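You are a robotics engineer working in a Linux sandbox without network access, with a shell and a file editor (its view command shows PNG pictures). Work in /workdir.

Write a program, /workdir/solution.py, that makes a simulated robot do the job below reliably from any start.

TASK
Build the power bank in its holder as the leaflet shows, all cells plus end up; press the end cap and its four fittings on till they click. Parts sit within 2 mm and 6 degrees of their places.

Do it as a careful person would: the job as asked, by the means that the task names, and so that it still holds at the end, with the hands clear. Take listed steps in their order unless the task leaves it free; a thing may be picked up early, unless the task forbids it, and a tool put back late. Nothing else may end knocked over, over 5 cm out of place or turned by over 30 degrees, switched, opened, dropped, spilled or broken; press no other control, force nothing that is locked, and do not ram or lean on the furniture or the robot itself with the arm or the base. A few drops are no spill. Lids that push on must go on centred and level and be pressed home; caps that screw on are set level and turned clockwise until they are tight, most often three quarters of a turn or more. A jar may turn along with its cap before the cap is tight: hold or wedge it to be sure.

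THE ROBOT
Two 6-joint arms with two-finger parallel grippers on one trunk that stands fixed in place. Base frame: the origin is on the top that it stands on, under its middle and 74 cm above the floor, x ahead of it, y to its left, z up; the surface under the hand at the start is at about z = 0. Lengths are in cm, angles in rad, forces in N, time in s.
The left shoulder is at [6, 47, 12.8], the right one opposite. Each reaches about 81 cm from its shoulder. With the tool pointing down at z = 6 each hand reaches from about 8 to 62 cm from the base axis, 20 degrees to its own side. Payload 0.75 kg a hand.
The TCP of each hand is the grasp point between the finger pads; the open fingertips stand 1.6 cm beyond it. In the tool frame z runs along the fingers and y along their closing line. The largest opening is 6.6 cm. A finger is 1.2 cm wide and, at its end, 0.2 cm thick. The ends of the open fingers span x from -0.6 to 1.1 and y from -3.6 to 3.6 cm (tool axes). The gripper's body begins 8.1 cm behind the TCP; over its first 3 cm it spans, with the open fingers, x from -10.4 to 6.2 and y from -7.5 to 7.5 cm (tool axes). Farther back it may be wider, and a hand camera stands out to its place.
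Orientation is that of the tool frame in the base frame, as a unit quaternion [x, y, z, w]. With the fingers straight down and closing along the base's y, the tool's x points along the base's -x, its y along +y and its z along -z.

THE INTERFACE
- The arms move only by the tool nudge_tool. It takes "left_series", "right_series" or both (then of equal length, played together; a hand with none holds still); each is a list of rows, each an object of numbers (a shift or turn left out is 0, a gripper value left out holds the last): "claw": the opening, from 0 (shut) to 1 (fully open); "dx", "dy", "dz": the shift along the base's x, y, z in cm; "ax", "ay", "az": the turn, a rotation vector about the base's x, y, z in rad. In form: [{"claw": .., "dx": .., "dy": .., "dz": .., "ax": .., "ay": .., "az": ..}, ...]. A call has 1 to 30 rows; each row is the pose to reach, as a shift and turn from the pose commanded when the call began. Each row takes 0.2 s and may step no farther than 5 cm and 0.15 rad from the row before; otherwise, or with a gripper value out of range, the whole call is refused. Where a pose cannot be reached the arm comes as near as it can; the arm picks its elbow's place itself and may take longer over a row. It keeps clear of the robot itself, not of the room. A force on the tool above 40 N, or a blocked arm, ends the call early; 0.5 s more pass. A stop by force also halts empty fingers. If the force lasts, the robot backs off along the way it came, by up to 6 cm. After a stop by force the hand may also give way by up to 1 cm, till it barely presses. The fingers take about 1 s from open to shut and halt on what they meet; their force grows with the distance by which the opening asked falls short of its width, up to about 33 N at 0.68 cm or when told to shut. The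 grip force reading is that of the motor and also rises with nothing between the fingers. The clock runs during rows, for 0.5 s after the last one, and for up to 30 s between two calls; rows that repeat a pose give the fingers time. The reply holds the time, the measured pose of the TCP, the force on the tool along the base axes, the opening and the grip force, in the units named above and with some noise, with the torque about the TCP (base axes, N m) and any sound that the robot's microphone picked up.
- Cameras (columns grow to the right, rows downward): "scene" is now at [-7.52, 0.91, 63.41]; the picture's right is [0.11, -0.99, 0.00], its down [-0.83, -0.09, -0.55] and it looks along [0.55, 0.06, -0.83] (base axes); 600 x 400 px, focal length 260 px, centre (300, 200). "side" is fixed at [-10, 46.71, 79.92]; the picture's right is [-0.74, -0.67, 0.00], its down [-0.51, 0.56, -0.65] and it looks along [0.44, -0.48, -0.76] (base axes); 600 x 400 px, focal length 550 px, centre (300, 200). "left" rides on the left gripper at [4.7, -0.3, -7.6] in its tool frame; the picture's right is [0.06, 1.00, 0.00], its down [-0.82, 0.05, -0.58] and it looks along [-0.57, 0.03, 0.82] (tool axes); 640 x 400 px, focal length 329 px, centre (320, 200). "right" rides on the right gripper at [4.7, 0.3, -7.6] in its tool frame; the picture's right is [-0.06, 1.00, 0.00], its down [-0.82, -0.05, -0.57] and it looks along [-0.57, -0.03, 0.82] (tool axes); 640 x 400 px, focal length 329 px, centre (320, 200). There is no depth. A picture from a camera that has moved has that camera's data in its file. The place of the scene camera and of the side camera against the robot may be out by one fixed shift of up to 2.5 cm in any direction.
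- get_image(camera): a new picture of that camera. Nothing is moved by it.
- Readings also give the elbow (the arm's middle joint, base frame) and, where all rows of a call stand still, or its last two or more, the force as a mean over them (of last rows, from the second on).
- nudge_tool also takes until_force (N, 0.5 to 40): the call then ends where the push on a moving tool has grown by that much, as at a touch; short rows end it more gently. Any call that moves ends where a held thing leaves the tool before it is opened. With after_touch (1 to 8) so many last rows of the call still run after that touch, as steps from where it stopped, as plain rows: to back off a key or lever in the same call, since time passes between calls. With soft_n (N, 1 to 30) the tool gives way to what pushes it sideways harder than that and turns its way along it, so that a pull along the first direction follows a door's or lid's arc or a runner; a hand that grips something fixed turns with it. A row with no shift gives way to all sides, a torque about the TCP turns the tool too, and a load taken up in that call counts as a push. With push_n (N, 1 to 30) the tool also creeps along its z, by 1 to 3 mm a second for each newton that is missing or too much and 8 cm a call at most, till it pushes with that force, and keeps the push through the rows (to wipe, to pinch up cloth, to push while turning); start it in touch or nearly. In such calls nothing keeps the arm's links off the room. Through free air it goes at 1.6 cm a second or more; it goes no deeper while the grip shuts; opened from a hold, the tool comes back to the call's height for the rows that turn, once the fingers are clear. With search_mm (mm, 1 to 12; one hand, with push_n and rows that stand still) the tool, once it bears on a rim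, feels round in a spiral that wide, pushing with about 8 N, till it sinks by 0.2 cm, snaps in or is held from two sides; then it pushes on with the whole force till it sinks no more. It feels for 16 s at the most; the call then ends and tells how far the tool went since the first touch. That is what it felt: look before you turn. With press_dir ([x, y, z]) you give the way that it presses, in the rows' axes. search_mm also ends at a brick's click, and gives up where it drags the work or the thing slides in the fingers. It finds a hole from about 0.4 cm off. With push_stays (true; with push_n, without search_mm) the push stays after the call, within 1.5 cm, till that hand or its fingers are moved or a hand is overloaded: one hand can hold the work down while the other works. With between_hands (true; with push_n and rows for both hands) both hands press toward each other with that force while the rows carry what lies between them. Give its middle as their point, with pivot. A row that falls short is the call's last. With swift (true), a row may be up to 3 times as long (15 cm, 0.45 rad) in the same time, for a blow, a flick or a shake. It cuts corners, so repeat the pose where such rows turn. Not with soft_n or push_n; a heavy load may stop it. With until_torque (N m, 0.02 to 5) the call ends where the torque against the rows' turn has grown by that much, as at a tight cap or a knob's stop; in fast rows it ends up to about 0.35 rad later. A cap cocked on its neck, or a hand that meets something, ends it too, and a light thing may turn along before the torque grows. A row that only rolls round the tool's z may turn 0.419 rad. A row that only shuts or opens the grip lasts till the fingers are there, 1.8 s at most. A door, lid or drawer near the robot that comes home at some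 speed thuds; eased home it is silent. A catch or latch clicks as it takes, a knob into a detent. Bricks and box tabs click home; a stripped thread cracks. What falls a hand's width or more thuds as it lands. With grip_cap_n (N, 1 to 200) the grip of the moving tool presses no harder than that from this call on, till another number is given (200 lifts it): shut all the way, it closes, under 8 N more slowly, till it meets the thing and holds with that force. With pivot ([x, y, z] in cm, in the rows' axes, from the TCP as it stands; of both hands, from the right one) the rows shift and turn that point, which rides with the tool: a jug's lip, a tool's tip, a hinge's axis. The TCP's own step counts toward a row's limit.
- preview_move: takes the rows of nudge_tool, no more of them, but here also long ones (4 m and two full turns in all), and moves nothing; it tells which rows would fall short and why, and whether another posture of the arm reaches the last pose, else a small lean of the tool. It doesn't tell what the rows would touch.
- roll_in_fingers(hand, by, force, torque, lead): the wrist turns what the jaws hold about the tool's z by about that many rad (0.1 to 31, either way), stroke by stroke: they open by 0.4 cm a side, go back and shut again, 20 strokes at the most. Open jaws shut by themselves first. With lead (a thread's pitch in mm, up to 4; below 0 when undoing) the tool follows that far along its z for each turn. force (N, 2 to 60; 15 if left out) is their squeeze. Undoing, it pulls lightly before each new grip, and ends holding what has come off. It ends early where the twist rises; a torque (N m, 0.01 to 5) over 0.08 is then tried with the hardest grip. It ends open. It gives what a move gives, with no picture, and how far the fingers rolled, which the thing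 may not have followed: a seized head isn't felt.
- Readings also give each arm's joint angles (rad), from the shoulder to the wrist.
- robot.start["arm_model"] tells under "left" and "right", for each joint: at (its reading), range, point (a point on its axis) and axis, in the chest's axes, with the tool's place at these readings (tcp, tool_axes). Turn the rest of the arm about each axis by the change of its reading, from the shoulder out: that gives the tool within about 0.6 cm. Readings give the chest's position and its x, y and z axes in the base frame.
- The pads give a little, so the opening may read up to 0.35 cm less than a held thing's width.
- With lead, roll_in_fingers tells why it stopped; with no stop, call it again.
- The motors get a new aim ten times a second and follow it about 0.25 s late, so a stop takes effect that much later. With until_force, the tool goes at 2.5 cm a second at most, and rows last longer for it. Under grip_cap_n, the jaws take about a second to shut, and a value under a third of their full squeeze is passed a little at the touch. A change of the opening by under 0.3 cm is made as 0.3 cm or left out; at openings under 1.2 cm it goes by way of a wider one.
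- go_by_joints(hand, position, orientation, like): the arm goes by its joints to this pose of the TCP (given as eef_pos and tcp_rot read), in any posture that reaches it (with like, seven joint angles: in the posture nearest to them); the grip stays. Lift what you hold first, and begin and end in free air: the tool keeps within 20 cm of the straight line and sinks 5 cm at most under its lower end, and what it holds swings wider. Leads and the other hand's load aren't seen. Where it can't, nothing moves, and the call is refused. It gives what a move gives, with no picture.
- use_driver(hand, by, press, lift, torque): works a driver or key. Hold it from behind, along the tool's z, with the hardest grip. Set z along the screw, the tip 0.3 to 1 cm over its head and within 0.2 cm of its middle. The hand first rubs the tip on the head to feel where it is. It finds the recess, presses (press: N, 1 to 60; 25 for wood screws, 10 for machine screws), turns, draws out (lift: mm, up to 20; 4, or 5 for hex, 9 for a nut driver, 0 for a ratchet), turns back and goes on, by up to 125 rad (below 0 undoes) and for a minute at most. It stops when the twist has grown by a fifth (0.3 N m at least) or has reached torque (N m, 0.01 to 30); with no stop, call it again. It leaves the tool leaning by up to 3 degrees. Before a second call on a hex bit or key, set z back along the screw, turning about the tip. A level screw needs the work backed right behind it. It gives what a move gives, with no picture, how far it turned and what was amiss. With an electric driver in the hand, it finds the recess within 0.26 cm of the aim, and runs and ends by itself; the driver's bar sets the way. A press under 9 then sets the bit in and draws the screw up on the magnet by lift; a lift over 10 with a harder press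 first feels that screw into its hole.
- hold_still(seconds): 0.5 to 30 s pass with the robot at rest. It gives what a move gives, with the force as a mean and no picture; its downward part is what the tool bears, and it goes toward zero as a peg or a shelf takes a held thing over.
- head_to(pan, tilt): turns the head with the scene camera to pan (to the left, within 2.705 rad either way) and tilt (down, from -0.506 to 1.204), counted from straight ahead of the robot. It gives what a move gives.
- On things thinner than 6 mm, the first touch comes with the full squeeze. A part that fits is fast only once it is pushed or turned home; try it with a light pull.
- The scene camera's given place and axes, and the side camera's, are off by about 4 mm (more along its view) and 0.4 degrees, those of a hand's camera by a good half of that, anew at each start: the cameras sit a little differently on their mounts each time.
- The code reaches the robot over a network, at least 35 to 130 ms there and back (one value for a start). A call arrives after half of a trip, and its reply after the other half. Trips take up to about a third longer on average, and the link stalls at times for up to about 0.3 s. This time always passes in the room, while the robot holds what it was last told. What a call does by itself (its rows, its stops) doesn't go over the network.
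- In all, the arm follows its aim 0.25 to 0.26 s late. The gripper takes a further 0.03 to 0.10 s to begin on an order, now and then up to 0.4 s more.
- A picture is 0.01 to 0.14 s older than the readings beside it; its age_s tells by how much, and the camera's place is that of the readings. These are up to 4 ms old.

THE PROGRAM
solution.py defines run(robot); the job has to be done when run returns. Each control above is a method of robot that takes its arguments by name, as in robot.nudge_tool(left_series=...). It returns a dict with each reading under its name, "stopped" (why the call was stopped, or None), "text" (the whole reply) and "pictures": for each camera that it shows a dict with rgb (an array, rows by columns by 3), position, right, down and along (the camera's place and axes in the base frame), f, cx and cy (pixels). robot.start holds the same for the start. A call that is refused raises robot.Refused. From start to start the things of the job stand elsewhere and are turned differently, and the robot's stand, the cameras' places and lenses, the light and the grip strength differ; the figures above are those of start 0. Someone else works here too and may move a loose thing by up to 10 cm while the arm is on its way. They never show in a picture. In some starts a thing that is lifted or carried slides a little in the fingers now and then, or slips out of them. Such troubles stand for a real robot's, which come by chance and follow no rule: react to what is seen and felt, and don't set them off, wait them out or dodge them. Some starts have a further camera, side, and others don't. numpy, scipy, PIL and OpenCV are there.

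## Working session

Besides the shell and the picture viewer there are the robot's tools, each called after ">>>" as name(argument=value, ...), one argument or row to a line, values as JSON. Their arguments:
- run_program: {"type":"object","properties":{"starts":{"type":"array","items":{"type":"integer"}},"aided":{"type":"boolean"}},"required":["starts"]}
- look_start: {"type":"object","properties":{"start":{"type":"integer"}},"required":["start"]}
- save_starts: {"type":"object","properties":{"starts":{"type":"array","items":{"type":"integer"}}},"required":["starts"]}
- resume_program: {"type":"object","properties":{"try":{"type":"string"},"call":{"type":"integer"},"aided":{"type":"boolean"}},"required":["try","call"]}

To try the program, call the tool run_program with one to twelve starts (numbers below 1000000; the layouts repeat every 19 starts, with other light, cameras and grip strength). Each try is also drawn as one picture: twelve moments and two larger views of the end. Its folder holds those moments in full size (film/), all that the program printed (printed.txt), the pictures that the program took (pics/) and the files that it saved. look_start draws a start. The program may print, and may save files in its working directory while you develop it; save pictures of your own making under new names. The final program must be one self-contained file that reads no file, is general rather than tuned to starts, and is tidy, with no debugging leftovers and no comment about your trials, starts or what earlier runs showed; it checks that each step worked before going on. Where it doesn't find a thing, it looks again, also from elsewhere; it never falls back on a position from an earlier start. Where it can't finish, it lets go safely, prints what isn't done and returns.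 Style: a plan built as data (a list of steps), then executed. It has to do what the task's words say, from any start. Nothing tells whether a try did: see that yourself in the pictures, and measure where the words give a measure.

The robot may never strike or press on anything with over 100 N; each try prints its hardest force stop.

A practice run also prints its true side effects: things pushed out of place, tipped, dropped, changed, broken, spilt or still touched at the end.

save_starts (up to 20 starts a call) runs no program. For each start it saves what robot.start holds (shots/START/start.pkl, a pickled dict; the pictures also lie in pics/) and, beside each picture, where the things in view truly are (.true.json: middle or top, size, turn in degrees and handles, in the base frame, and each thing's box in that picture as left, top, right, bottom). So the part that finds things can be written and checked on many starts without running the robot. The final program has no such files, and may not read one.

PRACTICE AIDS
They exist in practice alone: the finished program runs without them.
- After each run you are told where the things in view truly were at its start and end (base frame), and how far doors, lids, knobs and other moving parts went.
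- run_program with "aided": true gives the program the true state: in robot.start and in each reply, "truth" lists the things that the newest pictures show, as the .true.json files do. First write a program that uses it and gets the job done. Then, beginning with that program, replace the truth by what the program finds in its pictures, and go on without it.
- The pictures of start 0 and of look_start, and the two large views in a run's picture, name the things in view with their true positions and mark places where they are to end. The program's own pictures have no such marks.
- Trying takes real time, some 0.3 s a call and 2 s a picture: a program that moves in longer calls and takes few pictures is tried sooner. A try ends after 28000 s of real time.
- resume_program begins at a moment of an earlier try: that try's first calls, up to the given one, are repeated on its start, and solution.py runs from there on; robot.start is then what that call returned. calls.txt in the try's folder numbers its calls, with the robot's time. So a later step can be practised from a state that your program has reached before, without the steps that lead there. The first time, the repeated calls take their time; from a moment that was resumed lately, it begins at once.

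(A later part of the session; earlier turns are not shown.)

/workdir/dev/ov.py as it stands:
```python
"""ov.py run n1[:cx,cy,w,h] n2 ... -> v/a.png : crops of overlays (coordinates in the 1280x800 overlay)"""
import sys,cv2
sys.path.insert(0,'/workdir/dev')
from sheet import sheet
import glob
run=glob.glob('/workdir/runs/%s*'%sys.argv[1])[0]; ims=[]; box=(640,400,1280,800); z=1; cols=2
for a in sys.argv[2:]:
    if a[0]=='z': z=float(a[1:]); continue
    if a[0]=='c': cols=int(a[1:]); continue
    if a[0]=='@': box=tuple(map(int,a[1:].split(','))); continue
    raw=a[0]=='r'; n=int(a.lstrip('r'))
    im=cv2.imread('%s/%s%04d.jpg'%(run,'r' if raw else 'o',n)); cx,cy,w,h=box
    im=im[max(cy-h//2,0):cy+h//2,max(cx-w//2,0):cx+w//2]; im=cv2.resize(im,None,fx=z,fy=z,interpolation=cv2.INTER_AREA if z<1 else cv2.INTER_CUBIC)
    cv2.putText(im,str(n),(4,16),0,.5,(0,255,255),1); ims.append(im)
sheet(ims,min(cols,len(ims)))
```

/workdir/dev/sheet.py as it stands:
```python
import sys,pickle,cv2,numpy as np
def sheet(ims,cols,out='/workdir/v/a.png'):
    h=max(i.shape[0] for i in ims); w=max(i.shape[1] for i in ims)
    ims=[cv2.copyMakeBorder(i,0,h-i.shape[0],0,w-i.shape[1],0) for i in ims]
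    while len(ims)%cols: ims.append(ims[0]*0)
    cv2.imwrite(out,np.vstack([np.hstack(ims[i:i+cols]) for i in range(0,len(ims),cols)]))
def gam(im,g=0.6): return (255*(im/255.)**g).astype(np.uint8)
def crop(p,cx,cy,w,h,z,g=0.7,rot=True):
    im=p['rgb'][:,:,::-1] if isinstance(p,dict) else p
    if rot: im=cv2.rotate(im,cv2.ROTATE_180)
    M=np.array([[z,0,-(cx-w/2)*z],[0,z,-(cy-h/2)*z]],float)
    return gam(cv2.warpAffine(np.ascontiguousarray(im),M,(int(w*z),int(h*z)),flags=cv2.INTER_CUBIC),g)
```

```bash
cd /workdir && grep -v "creep\|   probe" runs/021_start18/log.txt | cut -c1-230
```

```text
STEP 6 spacer 466 left [41.3  29.6   0.32] gap 1.4 lean 6 time 0 cpu 0
  locate 468 spacer agree 0.95 moved [ 0.9 -4.5  0.5] mm [-0.4  0.1 -1. ] deg at [41.39 29.15  0.37] tilt 0.4
  locate 470 spacer agree 0.97 moved [-0.3  0.8  0.9] mm [ 0.3 -0.1  0.1] deg at [41.36 29.23  0.46] tilt 0.1
  locate 473 spacer agree 1.00 moved [ 0.1  0.1 -0. ] mm [ 0.  0. -0.] deg at [41.36 29.24  0.45] tilt 0.0
  grip 480 agree 0.92 moved [-0.1  0.1  0.6] mm [ 0.  -0.7 -0.2] deg w 2.32 slid 0.14
SAVED a6.pkl call 480
  grip 482 agree 0.90 moved [ 0.1 -0.  -0.1] mm [-0.  0. -0.] deg w 2.32 slid 0.02
  locate 482 base agree 0.82 moved [ 0.3 -0.7 -0.9] mm [ 0.   0.  -0.2] deg at [30.14 -1.93  1.04] tilt 0.0
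  grip 484 agree 0.90 moved [-0.1  0.   0.3] mm [ 0.  -0.2  0. ] deg w 2.32 slid 0.05
  locate 484 base agree 0.74 moved [ 0.1 -0.1 -0.5] mm [0.  0.  0.2] deg at [30.15 -1.94  1.  ] tilt 0.0
  IN off (0, 0, 0) err0 [ 0.   0.2 10.2] mm [-0.4 -0.   0.2] deg now [ 0.3  0.1 -0.7] mm [-0.6 -0.1  0.4] deg

  locate 510 base agree 0.51 moved [ 0.   0.1 -0. ] mm [-0.   0.   0.1] deg at [30.16 -1.93  0.99] tilt 0.0
  locate 510 spacer agree 0.95 moved [-0.3  0.1  0.9] mm [ 0.8  0.3 -0.3] deg at [30.17 -1.95  7.3 ] tilt 0.3
  locate 512 base agree 0.00 moved [-0.2  0.  -0. ] mm [-0.  -0.   0.1] deg at [30.14 -1.92  0.99] tilt 0.0
  locate 512 spacer agree 0.97 moved [-0.   0.2  0. ] mm [0.1 0.1 0.1] deg at [30.17 -1.92  7.31] tilt 0.1
RESULT spacer [-0.   0.3  1.1] mm [   0.2    0.  -179.8] deg
SAVED s6.pkl call 512
STEP 7 contact strip 512 left [45.8  23.5   0.96] gap 1.4 lean 6 time 39 cpu 3
  locate 514 contact strip agree 1.00 moved [ 0.2 -4.4  0.8] mm [-0.4  0.  -0.4] deg at [45.82 23.06  1.04] tilt 0.4
  locate 516 contact strip agree 0.80 moved [-0.2  0.5  0.8] mm [0.3 0.  0.1] deg at [45.81 23.12  1.12] tilt 0.2
  locate 519 contact strip agree 0.93 moved [0.1 0.3 0.5] mm [ 0.2  0.  -0. ] deg at [45.82 23.14  1.17] tilt 0.1
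  grip 526 agree 1.00 moved [-0.3  0.1  0.9] mm [-0.  -0.6 -0.2] deg w 0.99 slid 0.15
SAVED a7.pkl call 526
  grip 528 agree 0.95 moved [-0.1  0.   0.3] mm [ 0.  -0.2 -0. ] deg w 0.99 slid 0.05
  locate 528 spacer agree 0.86 moved [ 0. -0. -0.] mm [ 0.  -0.   0.2] deg at [30.17 -1.93  7.31] tilt 0.0
  grip 530 agree 0.99 moved [ 0. -0. -0.] mm [ 0.   0.1 -0. ] deg w 0.99 slid 0.01
  locate 530 spacer agree 0.83 moved [0.2 0.1 0.1] mm [ 0.  -0.   0.1] deg at [30.19 -1.92  7.32] tilt 0.0
  IN off (0, 0, 0) err0 [-0.2 -0.1  8.4] mm [0.1 0.2 0.5] deg now [ 0.8 -1.2  1.2] mm [-0.3  0.1  0.5] deg

  locate 562 spacer agree 0.91 moved [-0.2 -0.4  0. ] mm [ 0.  -0.  -0.3] deg at [30.17 -1.96  7.32] tilt 0.0
  locate 562 contact strip agree 0.96 moved [-1.1  0.8 -1.8] mm [ 0.5  0.1 -1.1] deg at [30.15 -1.97  8.17] tilt 0.2
  locate 564 spacer agree 0.96 moved [-0.2  0.2  0.2] mm [-0.  -0.  -0.1] deg at [30.15 -1.94  7.34] tilt 0.0
  locate 564 contact strip agree 0.84 moved [-0.1  0.4  0.6] mm [0.5 0.7 0.1] deg at [30.14 -1.93  8.23] tilt 0.8
RESULT contact strip [-0.1 -0.1  0.7] mm [-0.7  0.3 -0.1] deg
SAVED s7.pkl call 564
STEP 8 board 564 left [39.8  7.5  1. ] gap 1.4 lean 6 time 85 cpu 4
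  locate 566 board agree 0.95 moved [-1.3 -4.   0.3] mm [-0.1 -0.1 -0.4] deg at [39.67  7.1   1.03] tilt 0.1
  locate 568 board agree 0.72 moved [-0.2  0.4  0.4] mm [0.2 0.  0.1] deg at [39.65  7.14  1.07] tilt 0.2
  locate 571 board agree 0.90 moved [0.2 0.1 0.1] mm [ 0.   0.1 -0.1] deg at [39.67  7.16  1.07] tilt 0.2
  grip 578 agree 0.89 moved [-0.3  0.1  0.9] mm [-0.6 -0.8 -0.1] deg w 1.86 slid 0.19
SAVED a8.pkl call 578
  grip 580 agree 0.83 moved [-0.1  0.   0.1] mm [-0.1 -0.1  0. ] deg w 1.86 slid 0.02
  locate 580 spacer agree 0.85 moved [-0.1  0.  -0.3] mm [0.  0.  0.1] deg at [30.14 -1.93  7.3 ] tilt 0.0
  grip 582 agree 0.89 moved [-0.  0.  0.] mm [ 0.1 -0.   0. ] deg w 1.86 slid 0.00
  locate 582 spacer agree 0.87 moved [0.2 0.  0.2] mm [ 0. -0.  0.] deg at [30.16 -1.93  7.32] tilt 0.0
  IN off (0, 0, 0) err0 [-0.1 -0.1  5.6] mm [-0.3  0.3 -0.2] deg now [0.4 0.1 0.7] mm [-0.2  0.3  0. ] deg

  locate 599 spacer agree 0.82 moved [ 0.1 -0.2 -0.1] mm [ 0. -0.  0.] deg at [30.17 -1.95  7.31] tilt 0.0
  locate 599 board agree 0.97 moved [-0.8 -0.3 -0.8] mm [-0.4  0.3 -0.2] deg at [30.15 -2.06  8.3 ] tilt 0.9
  locate 601 spacer agree 0.67 moved [-0.2  0.1  0.3] mm [ 0. -0.  0.] deg at [30.15 -1.94  7.34] tilt 0.0
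  locate 601 board agree 0.89 moved [-0.2  0.7  1.2] mm [ 0.7 -0.3  0.3] deg at [30.13 -1.99  8.42] tilt 0.2
RESULT board [ 0.4 -0.2 -0.4] mm [-0.2 -0.1  0.1] deg
SAVED s8.pkl call 601
STEP 9 gauge 601 left [45.8  7.5  1. ] gap 1.4 lean 12 time 120 cpu 6
  locate 603 gauge agree 0.97 moved [-0.9 -4.7 -0. ] mm [ 0.   0.  -0.1] deg at [45.71  7.03  1.  ] tilt 0.0
  locate 605 gauge agree 0.96 moved [-0.3  0.5  0.4] mm [ 0.  -0.  -0.3] deg at [45.68  7.08  1.04] tilt 0.0
  locate 608 gauge agree 1.00 moved [-0.1  0.6  0.1] mm [ 0.2  0.  -0.1] deg at [45.67  7.14  1.05] tilt 0.2
  grip 615 agree 0.96 moved [-0.4 -0.1 -0.2] mm [ 0.1  0.5 -0.3] deg w 1.06 slid 0.06
SAVED a9.pkl call 615
  grip 617 agree 0.97 moved [ 0.1 -0.  -0.3] mm [ 0.1  0.2 -0.2] deg w 1.06 slid 0.03
  locate 617 board agree 0.90 moved [-0.5  0.  -0.3] mm [-0.  -0.   0.1] deg at [30.08 -1.98  8.39] tilt 0.0
  grip 619 agree 0.98 moved [-0.  0. -0.] mm [ 0.1  0.2 -0.1] deg w 1.06 slid 0.01
  locate 619 board agree 0.76 moved [0.4 0.2 0.6] mm [0. 0. 0.] deg at [30.12 -1.96  8.44] tilt 0.0
  IN off (0, 0, 0) err0 [-0.1 -0.6  4.9] mm [-0.3  0.5  0.4] deg now [ 0.5 -1.3  1.4] mm [-0.4  0.4  0.5] deg

  locate 650 board agree 0.94 moved [ 0.3 -0.5 -0.3] mm [-0.   0.  -0.2] deg at [30.14 -2.01  8.41] tilt 0.0
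  locate 650 gauge agree 0.93 moved [-0.5 -0.1 -0.5] mm [-0.6  0.2  0.4] deg at [30.15 -2.93  8.79] tilt 1.6
  locate 652 board agree 0.84 moved [0.1 0.1 0. ] mm [-0.   0.   0.1] deg at [30.15 -2.    8.42] tilt 0.0
  locate 652 gauge agree 0.90 moved [ 0.  -0.4 -0.4] mm [-2.4 -0.1 -0.9] deg at [30.15 -2.97  8.75] tilt 3.9
RESULT gauge [1.8 0.  1.7] mm [-0.3 -3.9  0.1] deg
SAVED s9.pkl call 652
STEP 10 sleeve 652 right [49.   -9.7   0.25] gap 1.4 lean 10 time 175 cpu 7
  locate 655 sleeve agree 0.81 moved [-2.9 -4.2  0. ] mm [-0.1 -0.1 -0.6] deg at [ 48.71 -10.12   0.25] tilt 0.2
  locate 657 sleeve agree 0.79 moved [ 0.2 -0.   0.3] mm [ 0.   0.2 -0. ] deg at [ 48.73 -10.12   0.28] tilt 0.1
  locate 660 sleeve agree 0.99 moved [-0.1 -0.2  0.3] mm [-0.   0.1  0. ] deg at [ 48.72 -10.14   0.31] tilt 0.2
  grip 667 agree 0.88 moved [-0.1  0.1 -0.3] mm [ 0.4 -0.  -0. ] deg w 2.81 slid 0.05
SAVED a10.pkl call 667
  grip 669 agree 0.84 moved [-0.1 -0.1 -0.1] mm [ 0.1  0.2 -0.1] deg w 2.81 slid 0.04
  locate 669 spacer agree 0.94 moved [ 0.1 -0.1 -0. ] mm [-0.  -0.   0.2] deg at [30.16 -1.95  7.34] tilt 0.0
  grip 671 agree 0.82 moved [ 0.1 -0.   0. ] mm [ 0.1 -0.1  0. ] deg w 2.81 slid 0.02
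  locate 671 spacer agree 0.92 moved [-0.  -0.   0.2] mm [-0. -0. -0.] deg at [30.15 -1.95  7.36] tilt 0.0
  IN off (0, 0, 0) err0 [-0.5 -0.1 64.8] mm [ 0.2 -0.5 -0. ] deg now [0.9 2.7 0.9] mm [ 2.6 -2.1 -0.6] deg

  locate 721 spacer agree 0.59 moved [-0.5  0.8  0.2] mm [-0.  -0.  -0.3] deg at [30.1  -1.87  7.37] tilt 0.0
  locate 721 sleeve agree 0.96 moved [-1.3 -2.1 -1.1] mm [-3.   2.3  0.2] deg at [30.13 -1.78  2.38] tilt 0.1
  locate 723 spacer agree 0.69 moved [-0.   0.2  0. ] mm [ 0.   0.  -0.2] deg at [30.1  -1.86  7.38] tilt 0.0
  locate 723 sleeve agree 0.93 moved [ 0.3 -0.1  0.3] mm [-0.   0.1 -0. ] deg at [30.16 -1.79  2.4 ] tilt 0.2
RESULT sleeve [-0.7  0.6  0.3] mm [ -0.    0.3 179.9] deg
SAVED s10.pkl call 723
STEP 11 end cap 723 right [ 37.8 -21.5   1. ] gap 1.4 lean 6 time 255 cpu 10
  locate 725 end cap agree 0.99 moved [-2.6 -3.4  0.7] mm [ 0.2  0.1 -0.5] deg at [ 37.54 -21.84   1.07] tilt 0.2
  locate 727 end cap agree 0.99 moved [ 0.2 -0.4  0.6] mm [-0.2 -0.   0.1] deg at [ 37.55 -21.88   1.13] tilt 0.1
  locate 730 end cap agree 0.99 moved [-0.1 -0.1  0.2] mm [-0.  -0.1  0. ] deg at [ 37.54 -21.89   1.15] tilt 0.1
  grip 737 agree 0.98 moved [ 0.  -0.1  0.3] mm [ 0.1 -0.3  0.1] deg w 2.77 slid 0.07
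SAVED a11.pkl call 737
  grip 739 agree 0.93 moved [ 0. -0. -0.] mm [ 0.2  0.  -0. ] deg w 2.77 slid 0.01
  locate 739 sleeve agree 0.93 moved [ 0.7 -0.3  0.2] mm [-0.   0.  -0.1] deg at [30.23 -1.81  2.42] tilt 0.0
  grip 741 agree 0.95 moved [0. 0. 0.] mm [-0.  0. -0.] deg w 2.77 slid 0.00
  locate 741 sleeve agree 0.93 moved [-0.5 -0.2  0.6] mm [-0. -0. -0.] deg at [30.19 -1.83  2.49] tilt 0.0
  IN off (0, 0, 0) err0 [0.2 0.2 2.9] mm [ 0.1 -0.   0.2] deg now [ 0.2 -0.2  0.1] mm [-0.   0.2  0.2] deg
   call 769 {} {'heard': 'snap'} F [5.0, 6.7, 17.8]

  locate 782 sleeve agree 0.89 moved [0.1 0.2 0. ] mm [-0.  0.  0.] deg at [30.2  -1.81  2.49] tilt 0.0
  locate 782 end cap agree 0.99 moved [-1.  -0.2  0.5] mm [-1.4  0.6  0.3] deg at [30.15 -1.78  9.44] tilt 0.2
  locate 784 sleeve agree 0.00 moved [-0.4  0.1  0.1] mm [-0. -0.  0.] deg at [30.16 -1.8   2.49] tilt 0.0
  locate 784 end cap agree 0.98 moved [ 0.2 -0.1  0.3] mm [ 0.1 -0.1 -0.1] deg at [30.17 -1.78  9.47] tilt 0.2
RESULT end cap [-0.1  0.1  0.3] mm [ 0.2 -0.   0.1] deg
SAVED s11.pkl call 784
STEP 12 red button 784 right [15.9   6.9   0.03] gap 1.4 lean 0 time 341 cpu 12
  locate 786 red button agree 1.00 moved [-1.7 -3.2 -0.1] mm [0. 0. 0.] deg at [15.73  6.58  0.01] tilt 0.0
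  locate 788 red button agree 1.00 moved [-0.1 -0.1 -0.3] mm [0. 0. 0.] deg at [15.71  6.57 -0.02] tilt 0.0
  locate 791 red button agree 0.91 moved [-0.  -0.  -0.4] mm [ 0.  0. -0.] deg at [15.71  6.57 -0.06] tilt 0.1
  grip 798 agree 1.00 moved [-0.9 -0.   3.2] mm [ 0.  -1.6  0. ] deg w 1.06 slid 0.35
SAVED a12.pkl call 798
  grip 800 agree 1.00 moved [ 0.2 -0.  -0.6] mm [0.  0.2 0. ] deg w 1.06 slid 0.06
  locate 800 end cap agree 0.97 moved [ 0.2  0.7 -0. ] mm [0. 0. 0.] deg at [30.19 -1.71  9.47] tilt 0.0
  grip 802 agree 0.80 moved [ 0.2 -0.  -0.5] mm [ 0.   0.2 -0. ] deg w 1.06 slid 0.05
  locate 802 end cap agree 0.99 moved [-0.2 -0.2  0.2] mm [ 0. -0. -0.] deg at [30.18 -1.73  9.49] tilt 0.0
  IN off (0, 0, 0) err0 [-0.4  0.3  8.2] mm [ 0.1 -0.3  0.3] deg now [ 0.1 -0.2  0.4] mm [ 0.2 -0.4  0.3] deg
   call 830 {} {'heard': 'snap'} F [3.9, 6.9, 14.5]

  locate 844 end cap agree 1.00 moved [ 0.   0.1 -0.2] mm [-0.  -0.   0.1] deg at [30.18 -1.72  9.47] tilt 0.0
  locate 844 red button agree 1.00 moved [-1.4 -0.2 -0.8] mm [-0.  0.  0.] deg at [30.15 -4.92  9.71] tilt 1.7
  locate 846 end cap agree 0.99 moved [ 0.   0.1 -0.2] mm [-0. -0. -0.] deg at [30.18 -1.72  9.46] tilt 0.0
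  locate 846 red button agree 1.00 moved [ 0.3 -0.7  1.3] mm [0.2 0.2 0. ] deg at [30.17 -4.99  9.84] tilt 1.7
RESULT red button [-0.3  0.1 -0.7] mm [  2.4  -1.2 179.6] deg
SAVED s12.pkl call 846
STEP 13 yellow lens 846 right [12.3  -1.    0.03] gap 1.4 lean 0 time 417 cpu 14
  locate 848 yellow lens agree 0.95 moved [-1.6 -2.9 -0.1] mm [ 0. -0. -0.] deg at [12.14 -1.29  0.02] tilt 0.0
  locate 850 yellow lens agree 0.88 moved [-0.1 -0.  -0.3] mm [ 0. -0.  0.] deg at [12.14 -1.29 -0.01] tilt 0.0
  locate 853 yellow lens agree 0.94 moved [-0.3 -0.2 -0.2] mm [ 0. -0. -0.] deg at [12.1  -1.31 -0.02] tilt 0.1
  grip 860 agree 0.84 moved [-0.   0.  -0.2] mm [ 0.  -0.1 -0. ] deg w 1.06 slid 0.02
SAVED a13.pkl call 860
  grip 862 agree 1.00 moved [ 0.1 -0.   0.1] mm [ 0. -0. -0.] deg w 1.06 slid 0.01
  locate 862 end cap agree 0.24 moved [-0. -0. -0.] mm [-0. -0. -0.] deg at [30.18 -1.72  9.45] tilt 0.0
  grip 864 agree 1.00 moved [ 0.  0. -0.] mm [ 0.  -0.1 -0. ] deg w 1.06 slid 0.00
  locate 864 end cap agree 1.00 moved [-0.1  0.2 -0. ] mm [ 0. -0.  0.] deg at [30.16 -1.69  9.45] tilt 0.0
  IN off (0, 0, 0) err0 [0.3 0.5 8.3] mm [ 0.4 -0.2  0.4] deg now [ 0.5 -0.3  0.6] mm [ 1.  -0.8  0.1] deg
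   call 884 {} {'heard': 'snap'} F [2.5, 2.5, 17.5]

  locate 892 end cap agree 1.00 moved [ 0.4  0.5 -0. ] mm [-0.   0.  -0.1] deg at [30.2  -1.64  9.45] tilt 0.0
  locate 892 yellow lens agree 1.00 moved [-0.9  0.8 -0.7] mm [-0.1  0.3  0. ] deg at [30.19 -6.6   9.9 ] tilt 3.1
  locate 894 end cap agree 0.98 moved [0.2 0.  0.1] mm [-0.  -0.  -0.1] deg at [30.22 -1.64  9.46] tilt 0.0
  locate 894 yellow lens agree 0.96 moved [ 0.2 -0.3  0.5] mm [0.1 0.1 0. ] deg at [30.21 -6.63  9.95] tilt 3.2
RESULT yellow lens [-0.1  0.2  0.4] mm [ 3.4  0.8 89.9] deg
SAVED s13.pkl call 894
STEP 14 port cover 894 right [ 20.9  -10.8    0.07] gap 1.4 lean 12 time 475 cpu 15
  locate 896 port cover agree 1.00 moved [-2.4 -2.5 -0.1] mm [-0. -0.  0.] deg at [ 20.66 -11.05   0.07] tilt 0.0
  locate 898 port cover agree 1.00 moved [ 0.1 -0.2  0.1] mm [-0.  -0.   0.1] deg at [ 20.68 -11.07   0.08] tilt 0.0
  locate 901 port cover agree 1.00 moved [-0.  -0.3  0.1] mm [-0.1 -0.   0. ] deg at [ 20.68 -11.1    0.09] tilt 0.1
  grip 908 agree 0.96 moved [0.  0.  0.3] mm [-0.   0.4  0. ] deg w 0.84 slid 0.04
SAVED a14.pkl call 908
  grip 910 agree 0.93 moved [-0.   0.   0.1] mm [-0.   0.2  0. ] deg w 0.84 slid 0.01
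  locate 910 end cap agree 0.95 moved [-0.3 -0.3 -0.5] mm [ 0.  -0.   0.1] deg at [30.19 -1.67  9.41] tilt 0.0
  grip 912 agree 1.00 moved [-0.1 -0.   0.2] mm [-0.  -0.1  0. ] deg w 0.84 slid 0.02
  locate 912 end cap agree 0.94 moved [-0.2 -0.1  0. ] mm [-0. -0.  0.] deg at [30.18 -1.68  9.41] tilt 0.0
  IN off (0, 0, 0) err0 [0.4 0.2 7.8] mm [ 0.5 -0.   0. ] deg now [-0.1 -0.6  0.8] mm [ 0.5 -0.  -0. ] deg

  locate 940 end cap agree 1.00 moved [0.2 0.3 0.2] mm [-0.  0. -0.] deg at [30.2  -1.66  9.43] tilt 0.0
  locate 940 port cover agree 0.97 moved [-0.7  0.9 -0.8] mm [-0.5  0.1 -0.1] deg at [30.25  2.92  9.91] tilt 1.7
  locate 942 end cap agree 0.99 moved [ 0.1 -0.1  0.2] mm [ 0.  0. -0.] deg at [30.22 -1.66  9.45] tilt 0.0
  locate 942 port cover agree 1.00 moved [ 0.4 -1.5  1.5] mm [-1.2  0.3  0.1] deg at [30.29  2.77 10.05] tilt 0.6
RESULT port cover [-0.3  0.4  1.6] mm [ 0.5  0.4 -0.1] deg
SAVED s14.pkl call 942
Traceback (most recent call last):
  File "solution.py", line 1384, in run
    for i in range(6,16): do(b,i)
                          ~~^^^^^
  File "solution.py", line 1363, in do
    step=PLAN[i]; m=m or start_step(b,i)
                         ~~~~~~~~~~^^^^^
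  File "solution.py", line 1360, in start_step
    log('STEP',i,step.kind.name,NCALL[0],m.arm.side,m.thing.pos,'gap',m.gap,'lean %.0f'%(180-tilt_of(m.hold)/DEG),'time %.0f cpu %.0f'%(time.time()-T0,time.process_time()))
                                         ^^^^^
AttributeError: 'NoneType' object has no attribute 'arm'
```

View /workdir/runs/021_start18/film.png

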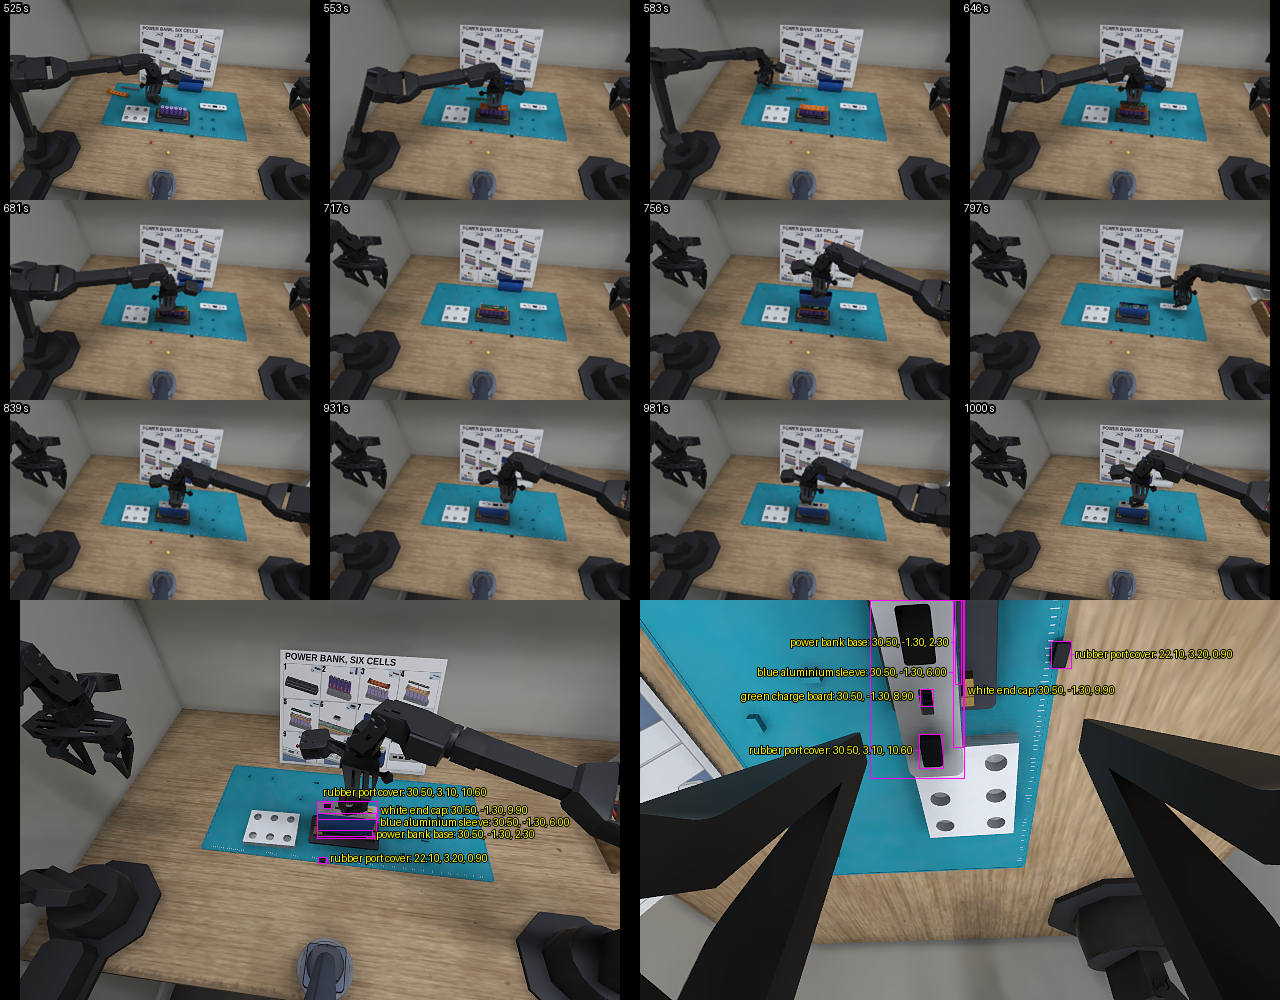

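```bash
cd /workdir && awk '/^STEP 9/,0' runs/021_start18/log.txt | grep "STEP\|probe\|heard\|IN off" | cut -c1-150
```

```text
STEP 9 gauge 601 left [45.8  7.5  1. ] gap 1.4 lean 12 time 120 cpu 6
  IN off (0, 0, 0) err0 [-0.1 -0.6  4.9] mm [-0.3  0.5  0.4] deg now [ 0.5 -1.3  1.4] mm [-0.4  0.4  0.5] deg
   probe 643 [ 0.7 -1.4  2.4] mm [-0.6  0.3  0.5] deg F [6.9, -13.1, 14.3] w 1.06
   probe 644 [ 0.7 -1.5  2.4] mm [-0.7  0.2  0.5] deg F [7.4, -13.9, 14.6] w 1.06
   probe 645 [ 0.8 -1.6  2.3] mm [-0.7  0.1  0.5] deg F [4.7, -11.7, 15.7] w 1.06
STEP 10 sleeve 652 right [49.   -9.7   0.25] gap 1.4 lean 10 time 175 cpu 7
  IN off (0, 0, 0) err0 [-0.5 -0.1 64.8] mm [ 0.2 -0.5 -0. ] deg now [0.9 2.7 0.9] mm [ 2.6 -2.1 -0.6] deg
   probe 714 [1.  3.  1.4] mm [ 2.8 -2.1 -0.6] deg F [3.9, 8.0, 11.9] w 2.81
   probe 715 [1.  3.3 1.3] mm [ 2.8 -2.3 -0.6] deg F [7.0, 12.1, 14.6] w 2.81
   probe 716 [1.2 3.7 1.2] mm [ 2.9 -2.3 -0.6] deg F [5.4, 8.4, 15.5] w 2.81
STEP 11 end cap 723 right [ 37.8 -21.5   1. ] gap 1.4 lean 6 time 255 cpu 10
  IN off (0, 0, 0) err0 [0.2 0.2 2.9] mm [ 0.1 -0.   0.2] deg now [ 0.2 -0.2  0.1] mm [-0.   0.2  0.2] deg
   probe 765 [0.3 0.1 0.8] mm [ 0.1 -0.   0.2] deg F [6.5, 10.9, 16.1] w 2.77
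   probe 766 [0.3 0.2 0.8] mm [ 0.1 -0.   0.2] deg F [6.6, 11.0, 15.9] w 2.77
   probe 767 [0.3 0.3 0.8] mm [ 0.1 -0.   0.2] deg F [3.2, 7.5, 15.5] w 2.77
   probe 768 [0.4 0.5 0.8] mm [ 0.1 -0.   0.2] deg F [3.7, 8.1, 17.4] w 2.77
   call 769 {} {'heard': 'snap'} F [5.0, 6.7, 17.8]
   probe 769 [ 0.1 -0.  -0.3] mm [ 0.1 -0.   0.2] deg F [5.0, 6.7, 17.8] w 2.77
   probe 770 [ 0.3 -0.  -0.3] mm [ 0.2 -0.1  0.3] deg F [2.5, 2.1, 17.0] w 2.77
   probe 771 [ 0.3  0.1 -0.3] mm [ 0.4 -0.2  0.1] deg F [3.5, 5.2, 19.7] w 2.77
   probe 772 [ 0.3  0.2 -0.3] mm [ 0.5 -0.3  0.1] deg F [3.3, 7.4, 20.2] w 2.77
   probe 773 [ 0.3  0.3 -0.4] mm [ 0.9 -0.5  0.1] deg F [5.0, 8.2, 21.1] w 2.77
   probe 774 [ 0.4  0.4 -0.4] mm [ 1.1 -0.5  0. ] deg F [2.6, 5.5, 22.8] w 2.77
   probe 775 [ 0.5  0.5 -0.5] mm [ 1.2 -0.7  0. ] deg F [4.2, 6.2, 23.3] w 2.77
   probe 776 [ 0.5  0.6 -0.5] mm [ 1.2 -0.7  0. ] deg F [1.5, 2.3, 23.6] w 2.77
   probe 777 [ 0.6  0.8 -0.5] mm [ 1.3 -0.6  0. ] deg F [-0.8, -1.8, 22.8] w 2.77
STEP 12 red button 784 right [15.9   6.9   0.03] gap 1.4 lean 0 time 341 cpu 12
  IN off (0, 0, 0) err0 [-0.4  0.3  8.2] mm [ 0.1 -0.3  0.3] deg now [ 0.1 -0.2  0.4] mm [ 0.2 -0.4  0.3] deg
   probe 827 [ 0.2 -0.3 -0.7] mm [ 0.1 -0.3  0.4] deg F [-1.7, -0.8, 5.5] w 1.06
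   probe 828 [ 0.5  0.1 -1. ] mm [ 0.2 -0.4  0.4] deg F [0.3, 3.6, 8.4] w 1.06
   probe 829 [ 0.8  0.3 -1.1] mm [ 0.3 -0.4  0.4] deg F [0.1, 1.3, 8.5] w 1.06
   call 830 {} {'heard': 'snap'} F [3.9, 6.9, 14.5]
   probe 830 [ 0.8  0.7 -1.5] mm [ 0.3 -0.4  0.3] deg F [3.9, 6.9, 14.5] w 1.06
   probe 831 [ 0.8  0.6 -1.6] mm [ 0.5 -0.5  0.4] deg F [5.6, 11.3, 17.9] w 1.06
   probe 832 [ 0.8  0.7 -1.6] mm [ 0.6 -0.6  0.4] deg F [2.6, 5.0, 17.7] w 1.06
   probe 833 [ 0.8  0.8 -1.6] mm [ 0.6 -0.6  0.4] deg F [3.3, 7.8, 18.6] w 1.06
   probe 834 [ 0.9  0.7 -1.6] mm [ 0.8 -0.8  0.4] deg F [5.2, 8.3, 21.5] w 1.06
   probe 835 [ 1.   0.9 -1.6] mm [ 0.8 -0.7  0.3] deg F [3.0, 6.9, 22.1] w 1.06
   probe 836 [ 1.   1.  -1.5] mm [ 1.1 -0.8  0.3] deg F [3.9, 8.7, 23.2] w 1.06
   probe 837 [ 1.1  1.  -1.5] mm [ 1.2 -1.   0.4] deg F [2.9, 6.5, 24.3] w 1.06
   probe 838 [ 1.2  1.  -1.5] mm [ 1.2 -1.   0.4] deg F [1.4, 1.4, 23.8] w 1.06
   probe 839 [ 1.3  1.1 -1.5] mm [ 1.2 -1.   0.3] deg F [0.7, 3.2, 25.9] w 1.06
STEP 13 yellow lens 846 right [12.3  -1.    0.03] gap 1.4 lean 0 time 417 cpu 14
  IN off (0, 0, 0) err0 [0.3 0.5 8.3] mm [ 0.4 -0.2  0.4] deg now [ 0.5 -0.3  0.6] mm [ 1.  -0.8  0.1] deg
   probe 875 [ 0.5 -0.2  1.6] mm [ 1.  -0.8  0.1] deg F [8.7, 11.5, 9.4] w 1.06
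   probe 876 [ 0.5 -0.2  1.6] mm [ 1.3 -1.   0. ] deg F [9.0, 11.8, 11.6] w 1.06
   probe 877 [ 0.4 -0.2  1.6] mm [ 1.4 -1.   0. ] deg F [8.8, 12.6, 11.3] w 1.06
   probe 878 [ 0.5 -0.2  1.6] mm [ 1.4 -1.1  0. ] deg F [7.3, 9.8, 13.4] w 1.06
   probe 879 [ 0.6 -0.2  1.5] mm [ 1.7 -1.4  0.1] deg F [6.8, 9.8, 15.1] w 1.06
   probe 880 [ 0.8 -0.1  1.5] mm [ 1.8 -1.3  0. ] deg F [6.4, 10.0, 14.9] w 1.06
   probe 881 [ 0.9 -0.2  1.4] mm [ 2.  -1.5  0. ] deg F [7.3, 9.6, 17.4] w 1.06
   probe 882 [ 0.9 -0.1  1.4] mm [ 2.1 -1.5  0.1] deg F [6.1, 9.0, 17.6] w 1.06
   probe 883 [1.  0.  1.3] mm [ 2.2 -1.6  0.1] deg F [7.0, 8.1, 17.7] w 1.06
   call 884 {} {'heard': 'snap'} F [2.5, 2.5, 17.5]
   probe 884 [ 1.1 -0.3  0.8] mm [ 2.2 -1.6  0. ] deg F [2.5, 2.5, 17.5] w 1.06
   probe 885 [ 1.2 -0.2  0.8] mm [ 2.2 -1.6  0. ] deg F [1.8, 1.8, 17.9] w 1.06
   probe 886 [ 1.4 -0.1  0.7] mm [ 2.5 -1.9 -0.1] deg F [4.5, 6.7, 20.8] w 1.06
   probe 887 [ 1.5 -0.   0.7] mm [ 2.7 -2.   0.1] deg F [4.8, 4.5, 23.0] w 1.06
STEP 14 port cover 894 right [ 20.9  -10.8    0.07] gap 1.4 lean 12 time 475 cpu 15
  IN off (0, 0, 0) err0 [0.4 0.2 7.8] mm [ 0.5 -0.   0. ] deg now [-0.1 -0.6  0.8] mm [ 0.5 -0.  -0. ] deg
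   probe 923 [-0.2 -0.6  2. ] mm [ 0.5 -0.  -0. ] deg F [5.4, 10.1, 0.7] w 0.87
   probe 924 [ 0.3 -0.1  1.6] mm [ 0.5 -0.1 -0.1] deg F [11.5, 18.8, 4.1] w 0.87
   probe 925 [ 0.4 -0.1  1.4] mm [ 0.8 -0.2 -0.1] deg F [11.8, 21.1, 6.0] w 0.87
   probe 926 [ 0.5 -0.   1.4] mm [ 0.8 -0.3 -0.1] deg F [10.6, 19.9, 6.7] w 0.87
   probe 927 [0.5 0.1 1.4] mm [ 1.  -0.3 -0.1] deg F [10.3, 18.6, 6.8] w 0.87
   probe 928 [0.7 0.2 1.3] mm [ 1.  -0.4 -0.1] deg F [9.9, 18.3, 7.8] w 0.87
   probe 929 [0.7 0.3 1.3] mm [ 1.3 -0.5 -0.2] deg F [9.3, 17.2, 9.7] w 0.87
   probe 930 [0.8 0.4 1.2] mm [ 1.4 -0.5 -0.2] deg F [9.7, 17.4, 8.6] w 0.87
   probe 931 [1.  0.4 1.2] mm [ 1.5 -0.6 -0.2] deg F [9.3, 16.0, 10.9] w 0.87
   probe 932 [1.1 0.5 1.2] mm [ 1.6 -0.7 -0.3] deg F [8.2, 14.8, 10.7] w 0.87
   probe 933 [1.3 1.  1.3] mm [ 1.9 -0.9 -0.2] deg F [8.4, 15.2, 12.4] w 0.87
   probe 934 [1.3 1.  1.3] mm [ 2.  -0.9 -0.2] deg F [7.8, 14.8, 12.5] w 0.87
   probe 935 [1.3 1.  1.2] mm [ 2.1 -0.9 -0.2] deg F [7.3, 15.1, 12.1] w 0.87
    log('STEP',i,step.kind.name,NCALL[0],m.arm.side,m.thing.pos,'gap',m.gap,'lean %.0f'%(180-tilt_of(m.hold)/DEG),'time %.0f cpu %.0f'%(time.time()-T0
```

```bash
cd /workdir && awk '/^STEP 10/,/^STEP 11/' runs/021_start18/log.txt | grep "creep" | cut -c1-150; awk '/^STEP 9/,/^STEP 10/' runs/021_start18/log.txt | grep "creep" | cut -c1-150;  python3 dev/ov.py 021 z.5 c3 650 652 723 784 846 942
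```

```text
   creep 661 T z 8.61 err [0.9 0.1 0.1] mm [-0.1 -0.2  0.2] deg F [16.1, 14.0, 3.0]
   creep 662   z 7.91 err [ 0.9 -0.5  0.3] mm [-0.1 -0.3  0.1] deg F [17.4, 13.4, 4.0]
   creep 663   z 7.36 err [ 0.1 -0.2 -0.6] mm [-0.1 -0.2  0. ] deg F [16.6, 11.2, 3.4]
   creep 664   z 6.91 err [-0.7 -0.2 -0.3] mm [-0.1 -0.4 -0. ] deg F [16.9, 12.4, 2.5]
   creep 674 T z 16.70 err [ 0.8  1.1 -2. ] mm [-0.1 -0.2 -0.2] deg F [12.6, 21.6, 3.2]
   creep 675 T z 16.30 err [-1.5  0.2  0.8] mm [-0.   0.1  0.1] deg F [11.0, 21.3, 4.7]
   creep 676   z 16.00 err [ 0.3 -0.1  1.6] mm [0.1 0.1 0.3] deg F [11.2, 19.6, 3.7]
   creep 677 T z 15.75 err [-0.1 -1.4 -2.4] mm [-0.1  0.2 -0.2] deg F [6.3, 10.6, 4.9]
   creep 678   z 15.50 err [-1.  -2.2  0.1] mm [-0.4  0.3 -0.1] deg F [-6.2, -12.4, -7.8]
   creep 681 T z 16.70 err [1.8 0.3 0.1] mm [ 0.3 -0.2 -0. ] deg F [8.2, 13.7, 4.7]
   creep 682   z 16.30 err [-0.3  0.3  0.5] mm [ 0.  -0.1  0.2] deg F [10.0, 15.8, 4.0]
   creep 683 T z 16.00 err [0.1 0.5 1.5] mm [ 0.1 -0.2 -0.4] deg F [2.1, 5.2, 5.0]
   creep 684 T z 15.75 err [-2.5 -0.6 -2.5] mm [-0.   0.4  0.1] deg F [4.3, 8.4, 5.0]
   creep 685   z 15.50 err [-1.7 -1.   1. ] mm [-0.   0.4  0.1] deg F [-9.6, -15.7, -7.2]
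   creep 688 T z 16.70 err [-0.3  0.3 -2.8] mm [0.  0.4 0. ] deg F [9.3, 19.0, 3.9]
   creep 689   z 16.30 err [-0.1 -0.2 -0.5] mm [-0.   0.3 -0. ] deg F [10.4, 18.8, 4.2]
   creep 690   z 16.00 err [-0.8 -1.5 -2.4] mm [-0.3  0.4 -0.1] deg F [12.0, 19.7, 4.0]
   creep 691   z 15.75 err [0.3 0.1 0. ] mm [ 0.2  0.2 -0.2] deg F [10.3, 16.5, 4.0]
   creep 692   z 15.50 err [0.6 0.7 2.1] mm [ 0.3  0.1 -0.2] deg F [8.8, 13.8, 2.5]
   creep 695 T z 16.70 err [-1.9 -2.8 -1.4] mm [-0.5  0.6 -0.2] deg F [7.0, 13.1, -0.6]
   creep 696 T z 16.30 err [2.2 0.6 0.1] mm [ 0.3 -0.4 -0.1] deg F [12.7, 21.1, 4.4]
   creep 697   z 16.00 err [ 0.7 -0.   0.2] mm [ 0.2 -0.4 -0.1] deg F [12.4, 20.2, 3.7]
   creep 698   z 15.75 err [1.  0.4 1.5] mm [ 0.4 -0.5 -0.1] deg F [11.6, 19.0, 3.7]
   creep 699   z 15.50 err [-0.5 -0.1 -1.2] mm [ 0.2 -0.5 -0. ] deg F [11.4, 20.2, 2.5]
   creep 700   z 15.25 err [-0.2  0.2  0.3] mm [ 0.3 -0.6 -0. ] deg F [11.6, 20.5, 4.0]
   creep 701   z 15.00 err [0.1 0.6 0.1] mm [ 0.4 -0.7 -0.1] deg F [10.6, 18.3, 3.9]
   creep 702   z 14.75 err [-0.2 -0.1  0. ] mm [ 0.4 -0.6  0.1] deg F [9.4, 19.0, 2.4]
   creep 703   z 14.50 err [-0.   0.4  0. ] mm [ 0.5 -0.6 -0.1] deg F [10.1, 18.4, 2.3]
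   creep 704   z 13.90 err [ 0.  -0.4 -0.9] mm [ 0.5 -0.8 -0.2] deg F [9.4, 17.8, 2.1]
   creep 705   z 13.30 err [-0.1 -0.6  0.1] mm [ 0.6 -0.8 -0.2] deg F [9.3, 15.2, 1.7]
   creep 706   z 12.70 err [0.1 0.  0. ] mm [ 1.  -1.  -0.3] deg F [8.6, 14.9, 3.2]
   creep 707   z 12.10 err [0.7 0.3 1.4] mm [ 1.2 -1.2 -0.4] deg F [7.3, 10.7, 3.2]
   creep 708   z 11.50 err [ 0.6  0.3 -0.7] mm [ 1.5 -1.4 -0.5] deg F [6.6, 9.4, 3.1]
   creep 709   z 10.90 err [ 0.  -0.3 -0.6] mm [ 1.5 -1.6 -0.6] deg F [5.1, 9.1, 4.0]
   creep 710   z 10.30 err [0.2 0.9 3.3] mm [ 1.8 -1.6 -0.6] deg F [4.0, 5.9, 4.6]
   creep 711   z 9.70 err [0.1 0.5 2.4] mm [ 2.  -1.8 -0.7] deg F [3.2, 4.4, 4.7]
   creep 712   z 9.10 err [0.8 1.5 2.1] mm [ 2.3 -2.  -0.5] deg F [2.2, 4.3, 7.0]
   creep 713   z 9.00 err [0.9 2.7 0.9] mm [ 2.6 -2.1 -0.6] deg F [2.8, 4.6, 8.9]
   creep 609 T z 4.62 err [ 0.5 -0.4 -0.1] mm [-0.2  0.1  0.1] deg F [2.5, -3.0, 5.1]
   creep 610   z 3.92 err [0.3 0.2 0.1] mm [-0.2  0.1  0.5] deg F [3.1, -3.0, 6.2]
   creep 611   z 3.37 err [0.3 0.3 0.3] mm [-0.2  0.1  0.7] deg F [4.1, -3.1, 5.9]
   creep 612   z 2.92 err [-0.4  0.2  0.2] mm [-0.1  0.2  0.7] deg F [4.4, -2.9, 5.8]
   creep 622 T z 11.86 err [ 0.  -3.  -0.8] mm [-0.6  0.1 -0.3] deg F [8.0, -17.1, 4.2]
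   creep 623 T z 11.46 err [ 0.7 -0.8  0.6] mm [-0.2 -0.2 -0.1] deg F [7.4, -15.6, 1.9]
   creep 624   z 11.16 err [-0.1  1.3 -1.3] mm [ 0.2  0.1 -0.1] deg F [8.7, -16.2, 3.3]
   creep 625   z 10.91 err [ 0.1  1.2 -2.3] mm [ 0.1 -0.  -0.1] deg F [7.4, -16.1, 2.5]
   creep 626   z 10.66 err [ 0.5  0.7 -0.1] mm [-0.1 -0.1  0. ] deg F [8.1, -13.9, 2.7]
   creep 629 T z 11.86 err [-1.2  1.1 -0.7] mm [0.4 0.5 0.2] deg F [7.2, -13.7, 0.6]
   creep 630 T z 11.46 err [ 1.  -0.5  1.5] mm [-0.2 -0.2 -0.1] deg F [6.1, -8.1, 0.7]
   creep 631   z 11.16 err [ 0.6 -0.8  0.9] mm [-0.3 -0.3 -0.1] deg F [8.9, -16.7, 3.6]
   creep 632   z 10.91 err [ 0.5 -0.2 -0.7] mm [-0.3 -0.3  0. ] deg F [9.4, -16.1, 2.0]
   creep 633   z 10.66 err [-0.2  0.9 -1.7] mm [-0.2 -0.3  0.1] deg F [9.4, -19.3, 2.7]
   creep 636 T z 11.86 err [ 0.3  0.7 -0.6] mm [ 0.2 -0.4  0. ] deg F [4.4, -6.6, 4.7]
   creep 637   z 11.46 err [0.2 0.  2.2] mm [ 0.1 -0.5  0.1] deg F [3.4, -6.1, 5.7]
   creep 638   z 11.16 err [-0.  -0.4  2.5] mm [ 0.  -0.6  0.1] deg F [3.8, -4.5, 6.8]
   creep 639 T z 10.91 err [-0.3 -0.6 -0.7] mm [-0.4  0.4  0.3] deg F [-0.5, -1.2, 3.3]
   creep 640   z 10.66 err [-0.1 -0.6  0.4] mm [-0.3  0.5  0.4] deg F [-1.5, 2.7, 3.1]
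   creep 641   z 10.41 err [ 0.3 -1.2  0.6] mm [-0.4  0.4  0.5] deg F [3.0, -5.7, 11.0]
   creep 642   z 10.31 err [ 0.5 -1.3  1.4] mm [-0.4  0.4  0.5] deg F [5.1, -9.7, 12.0]
```

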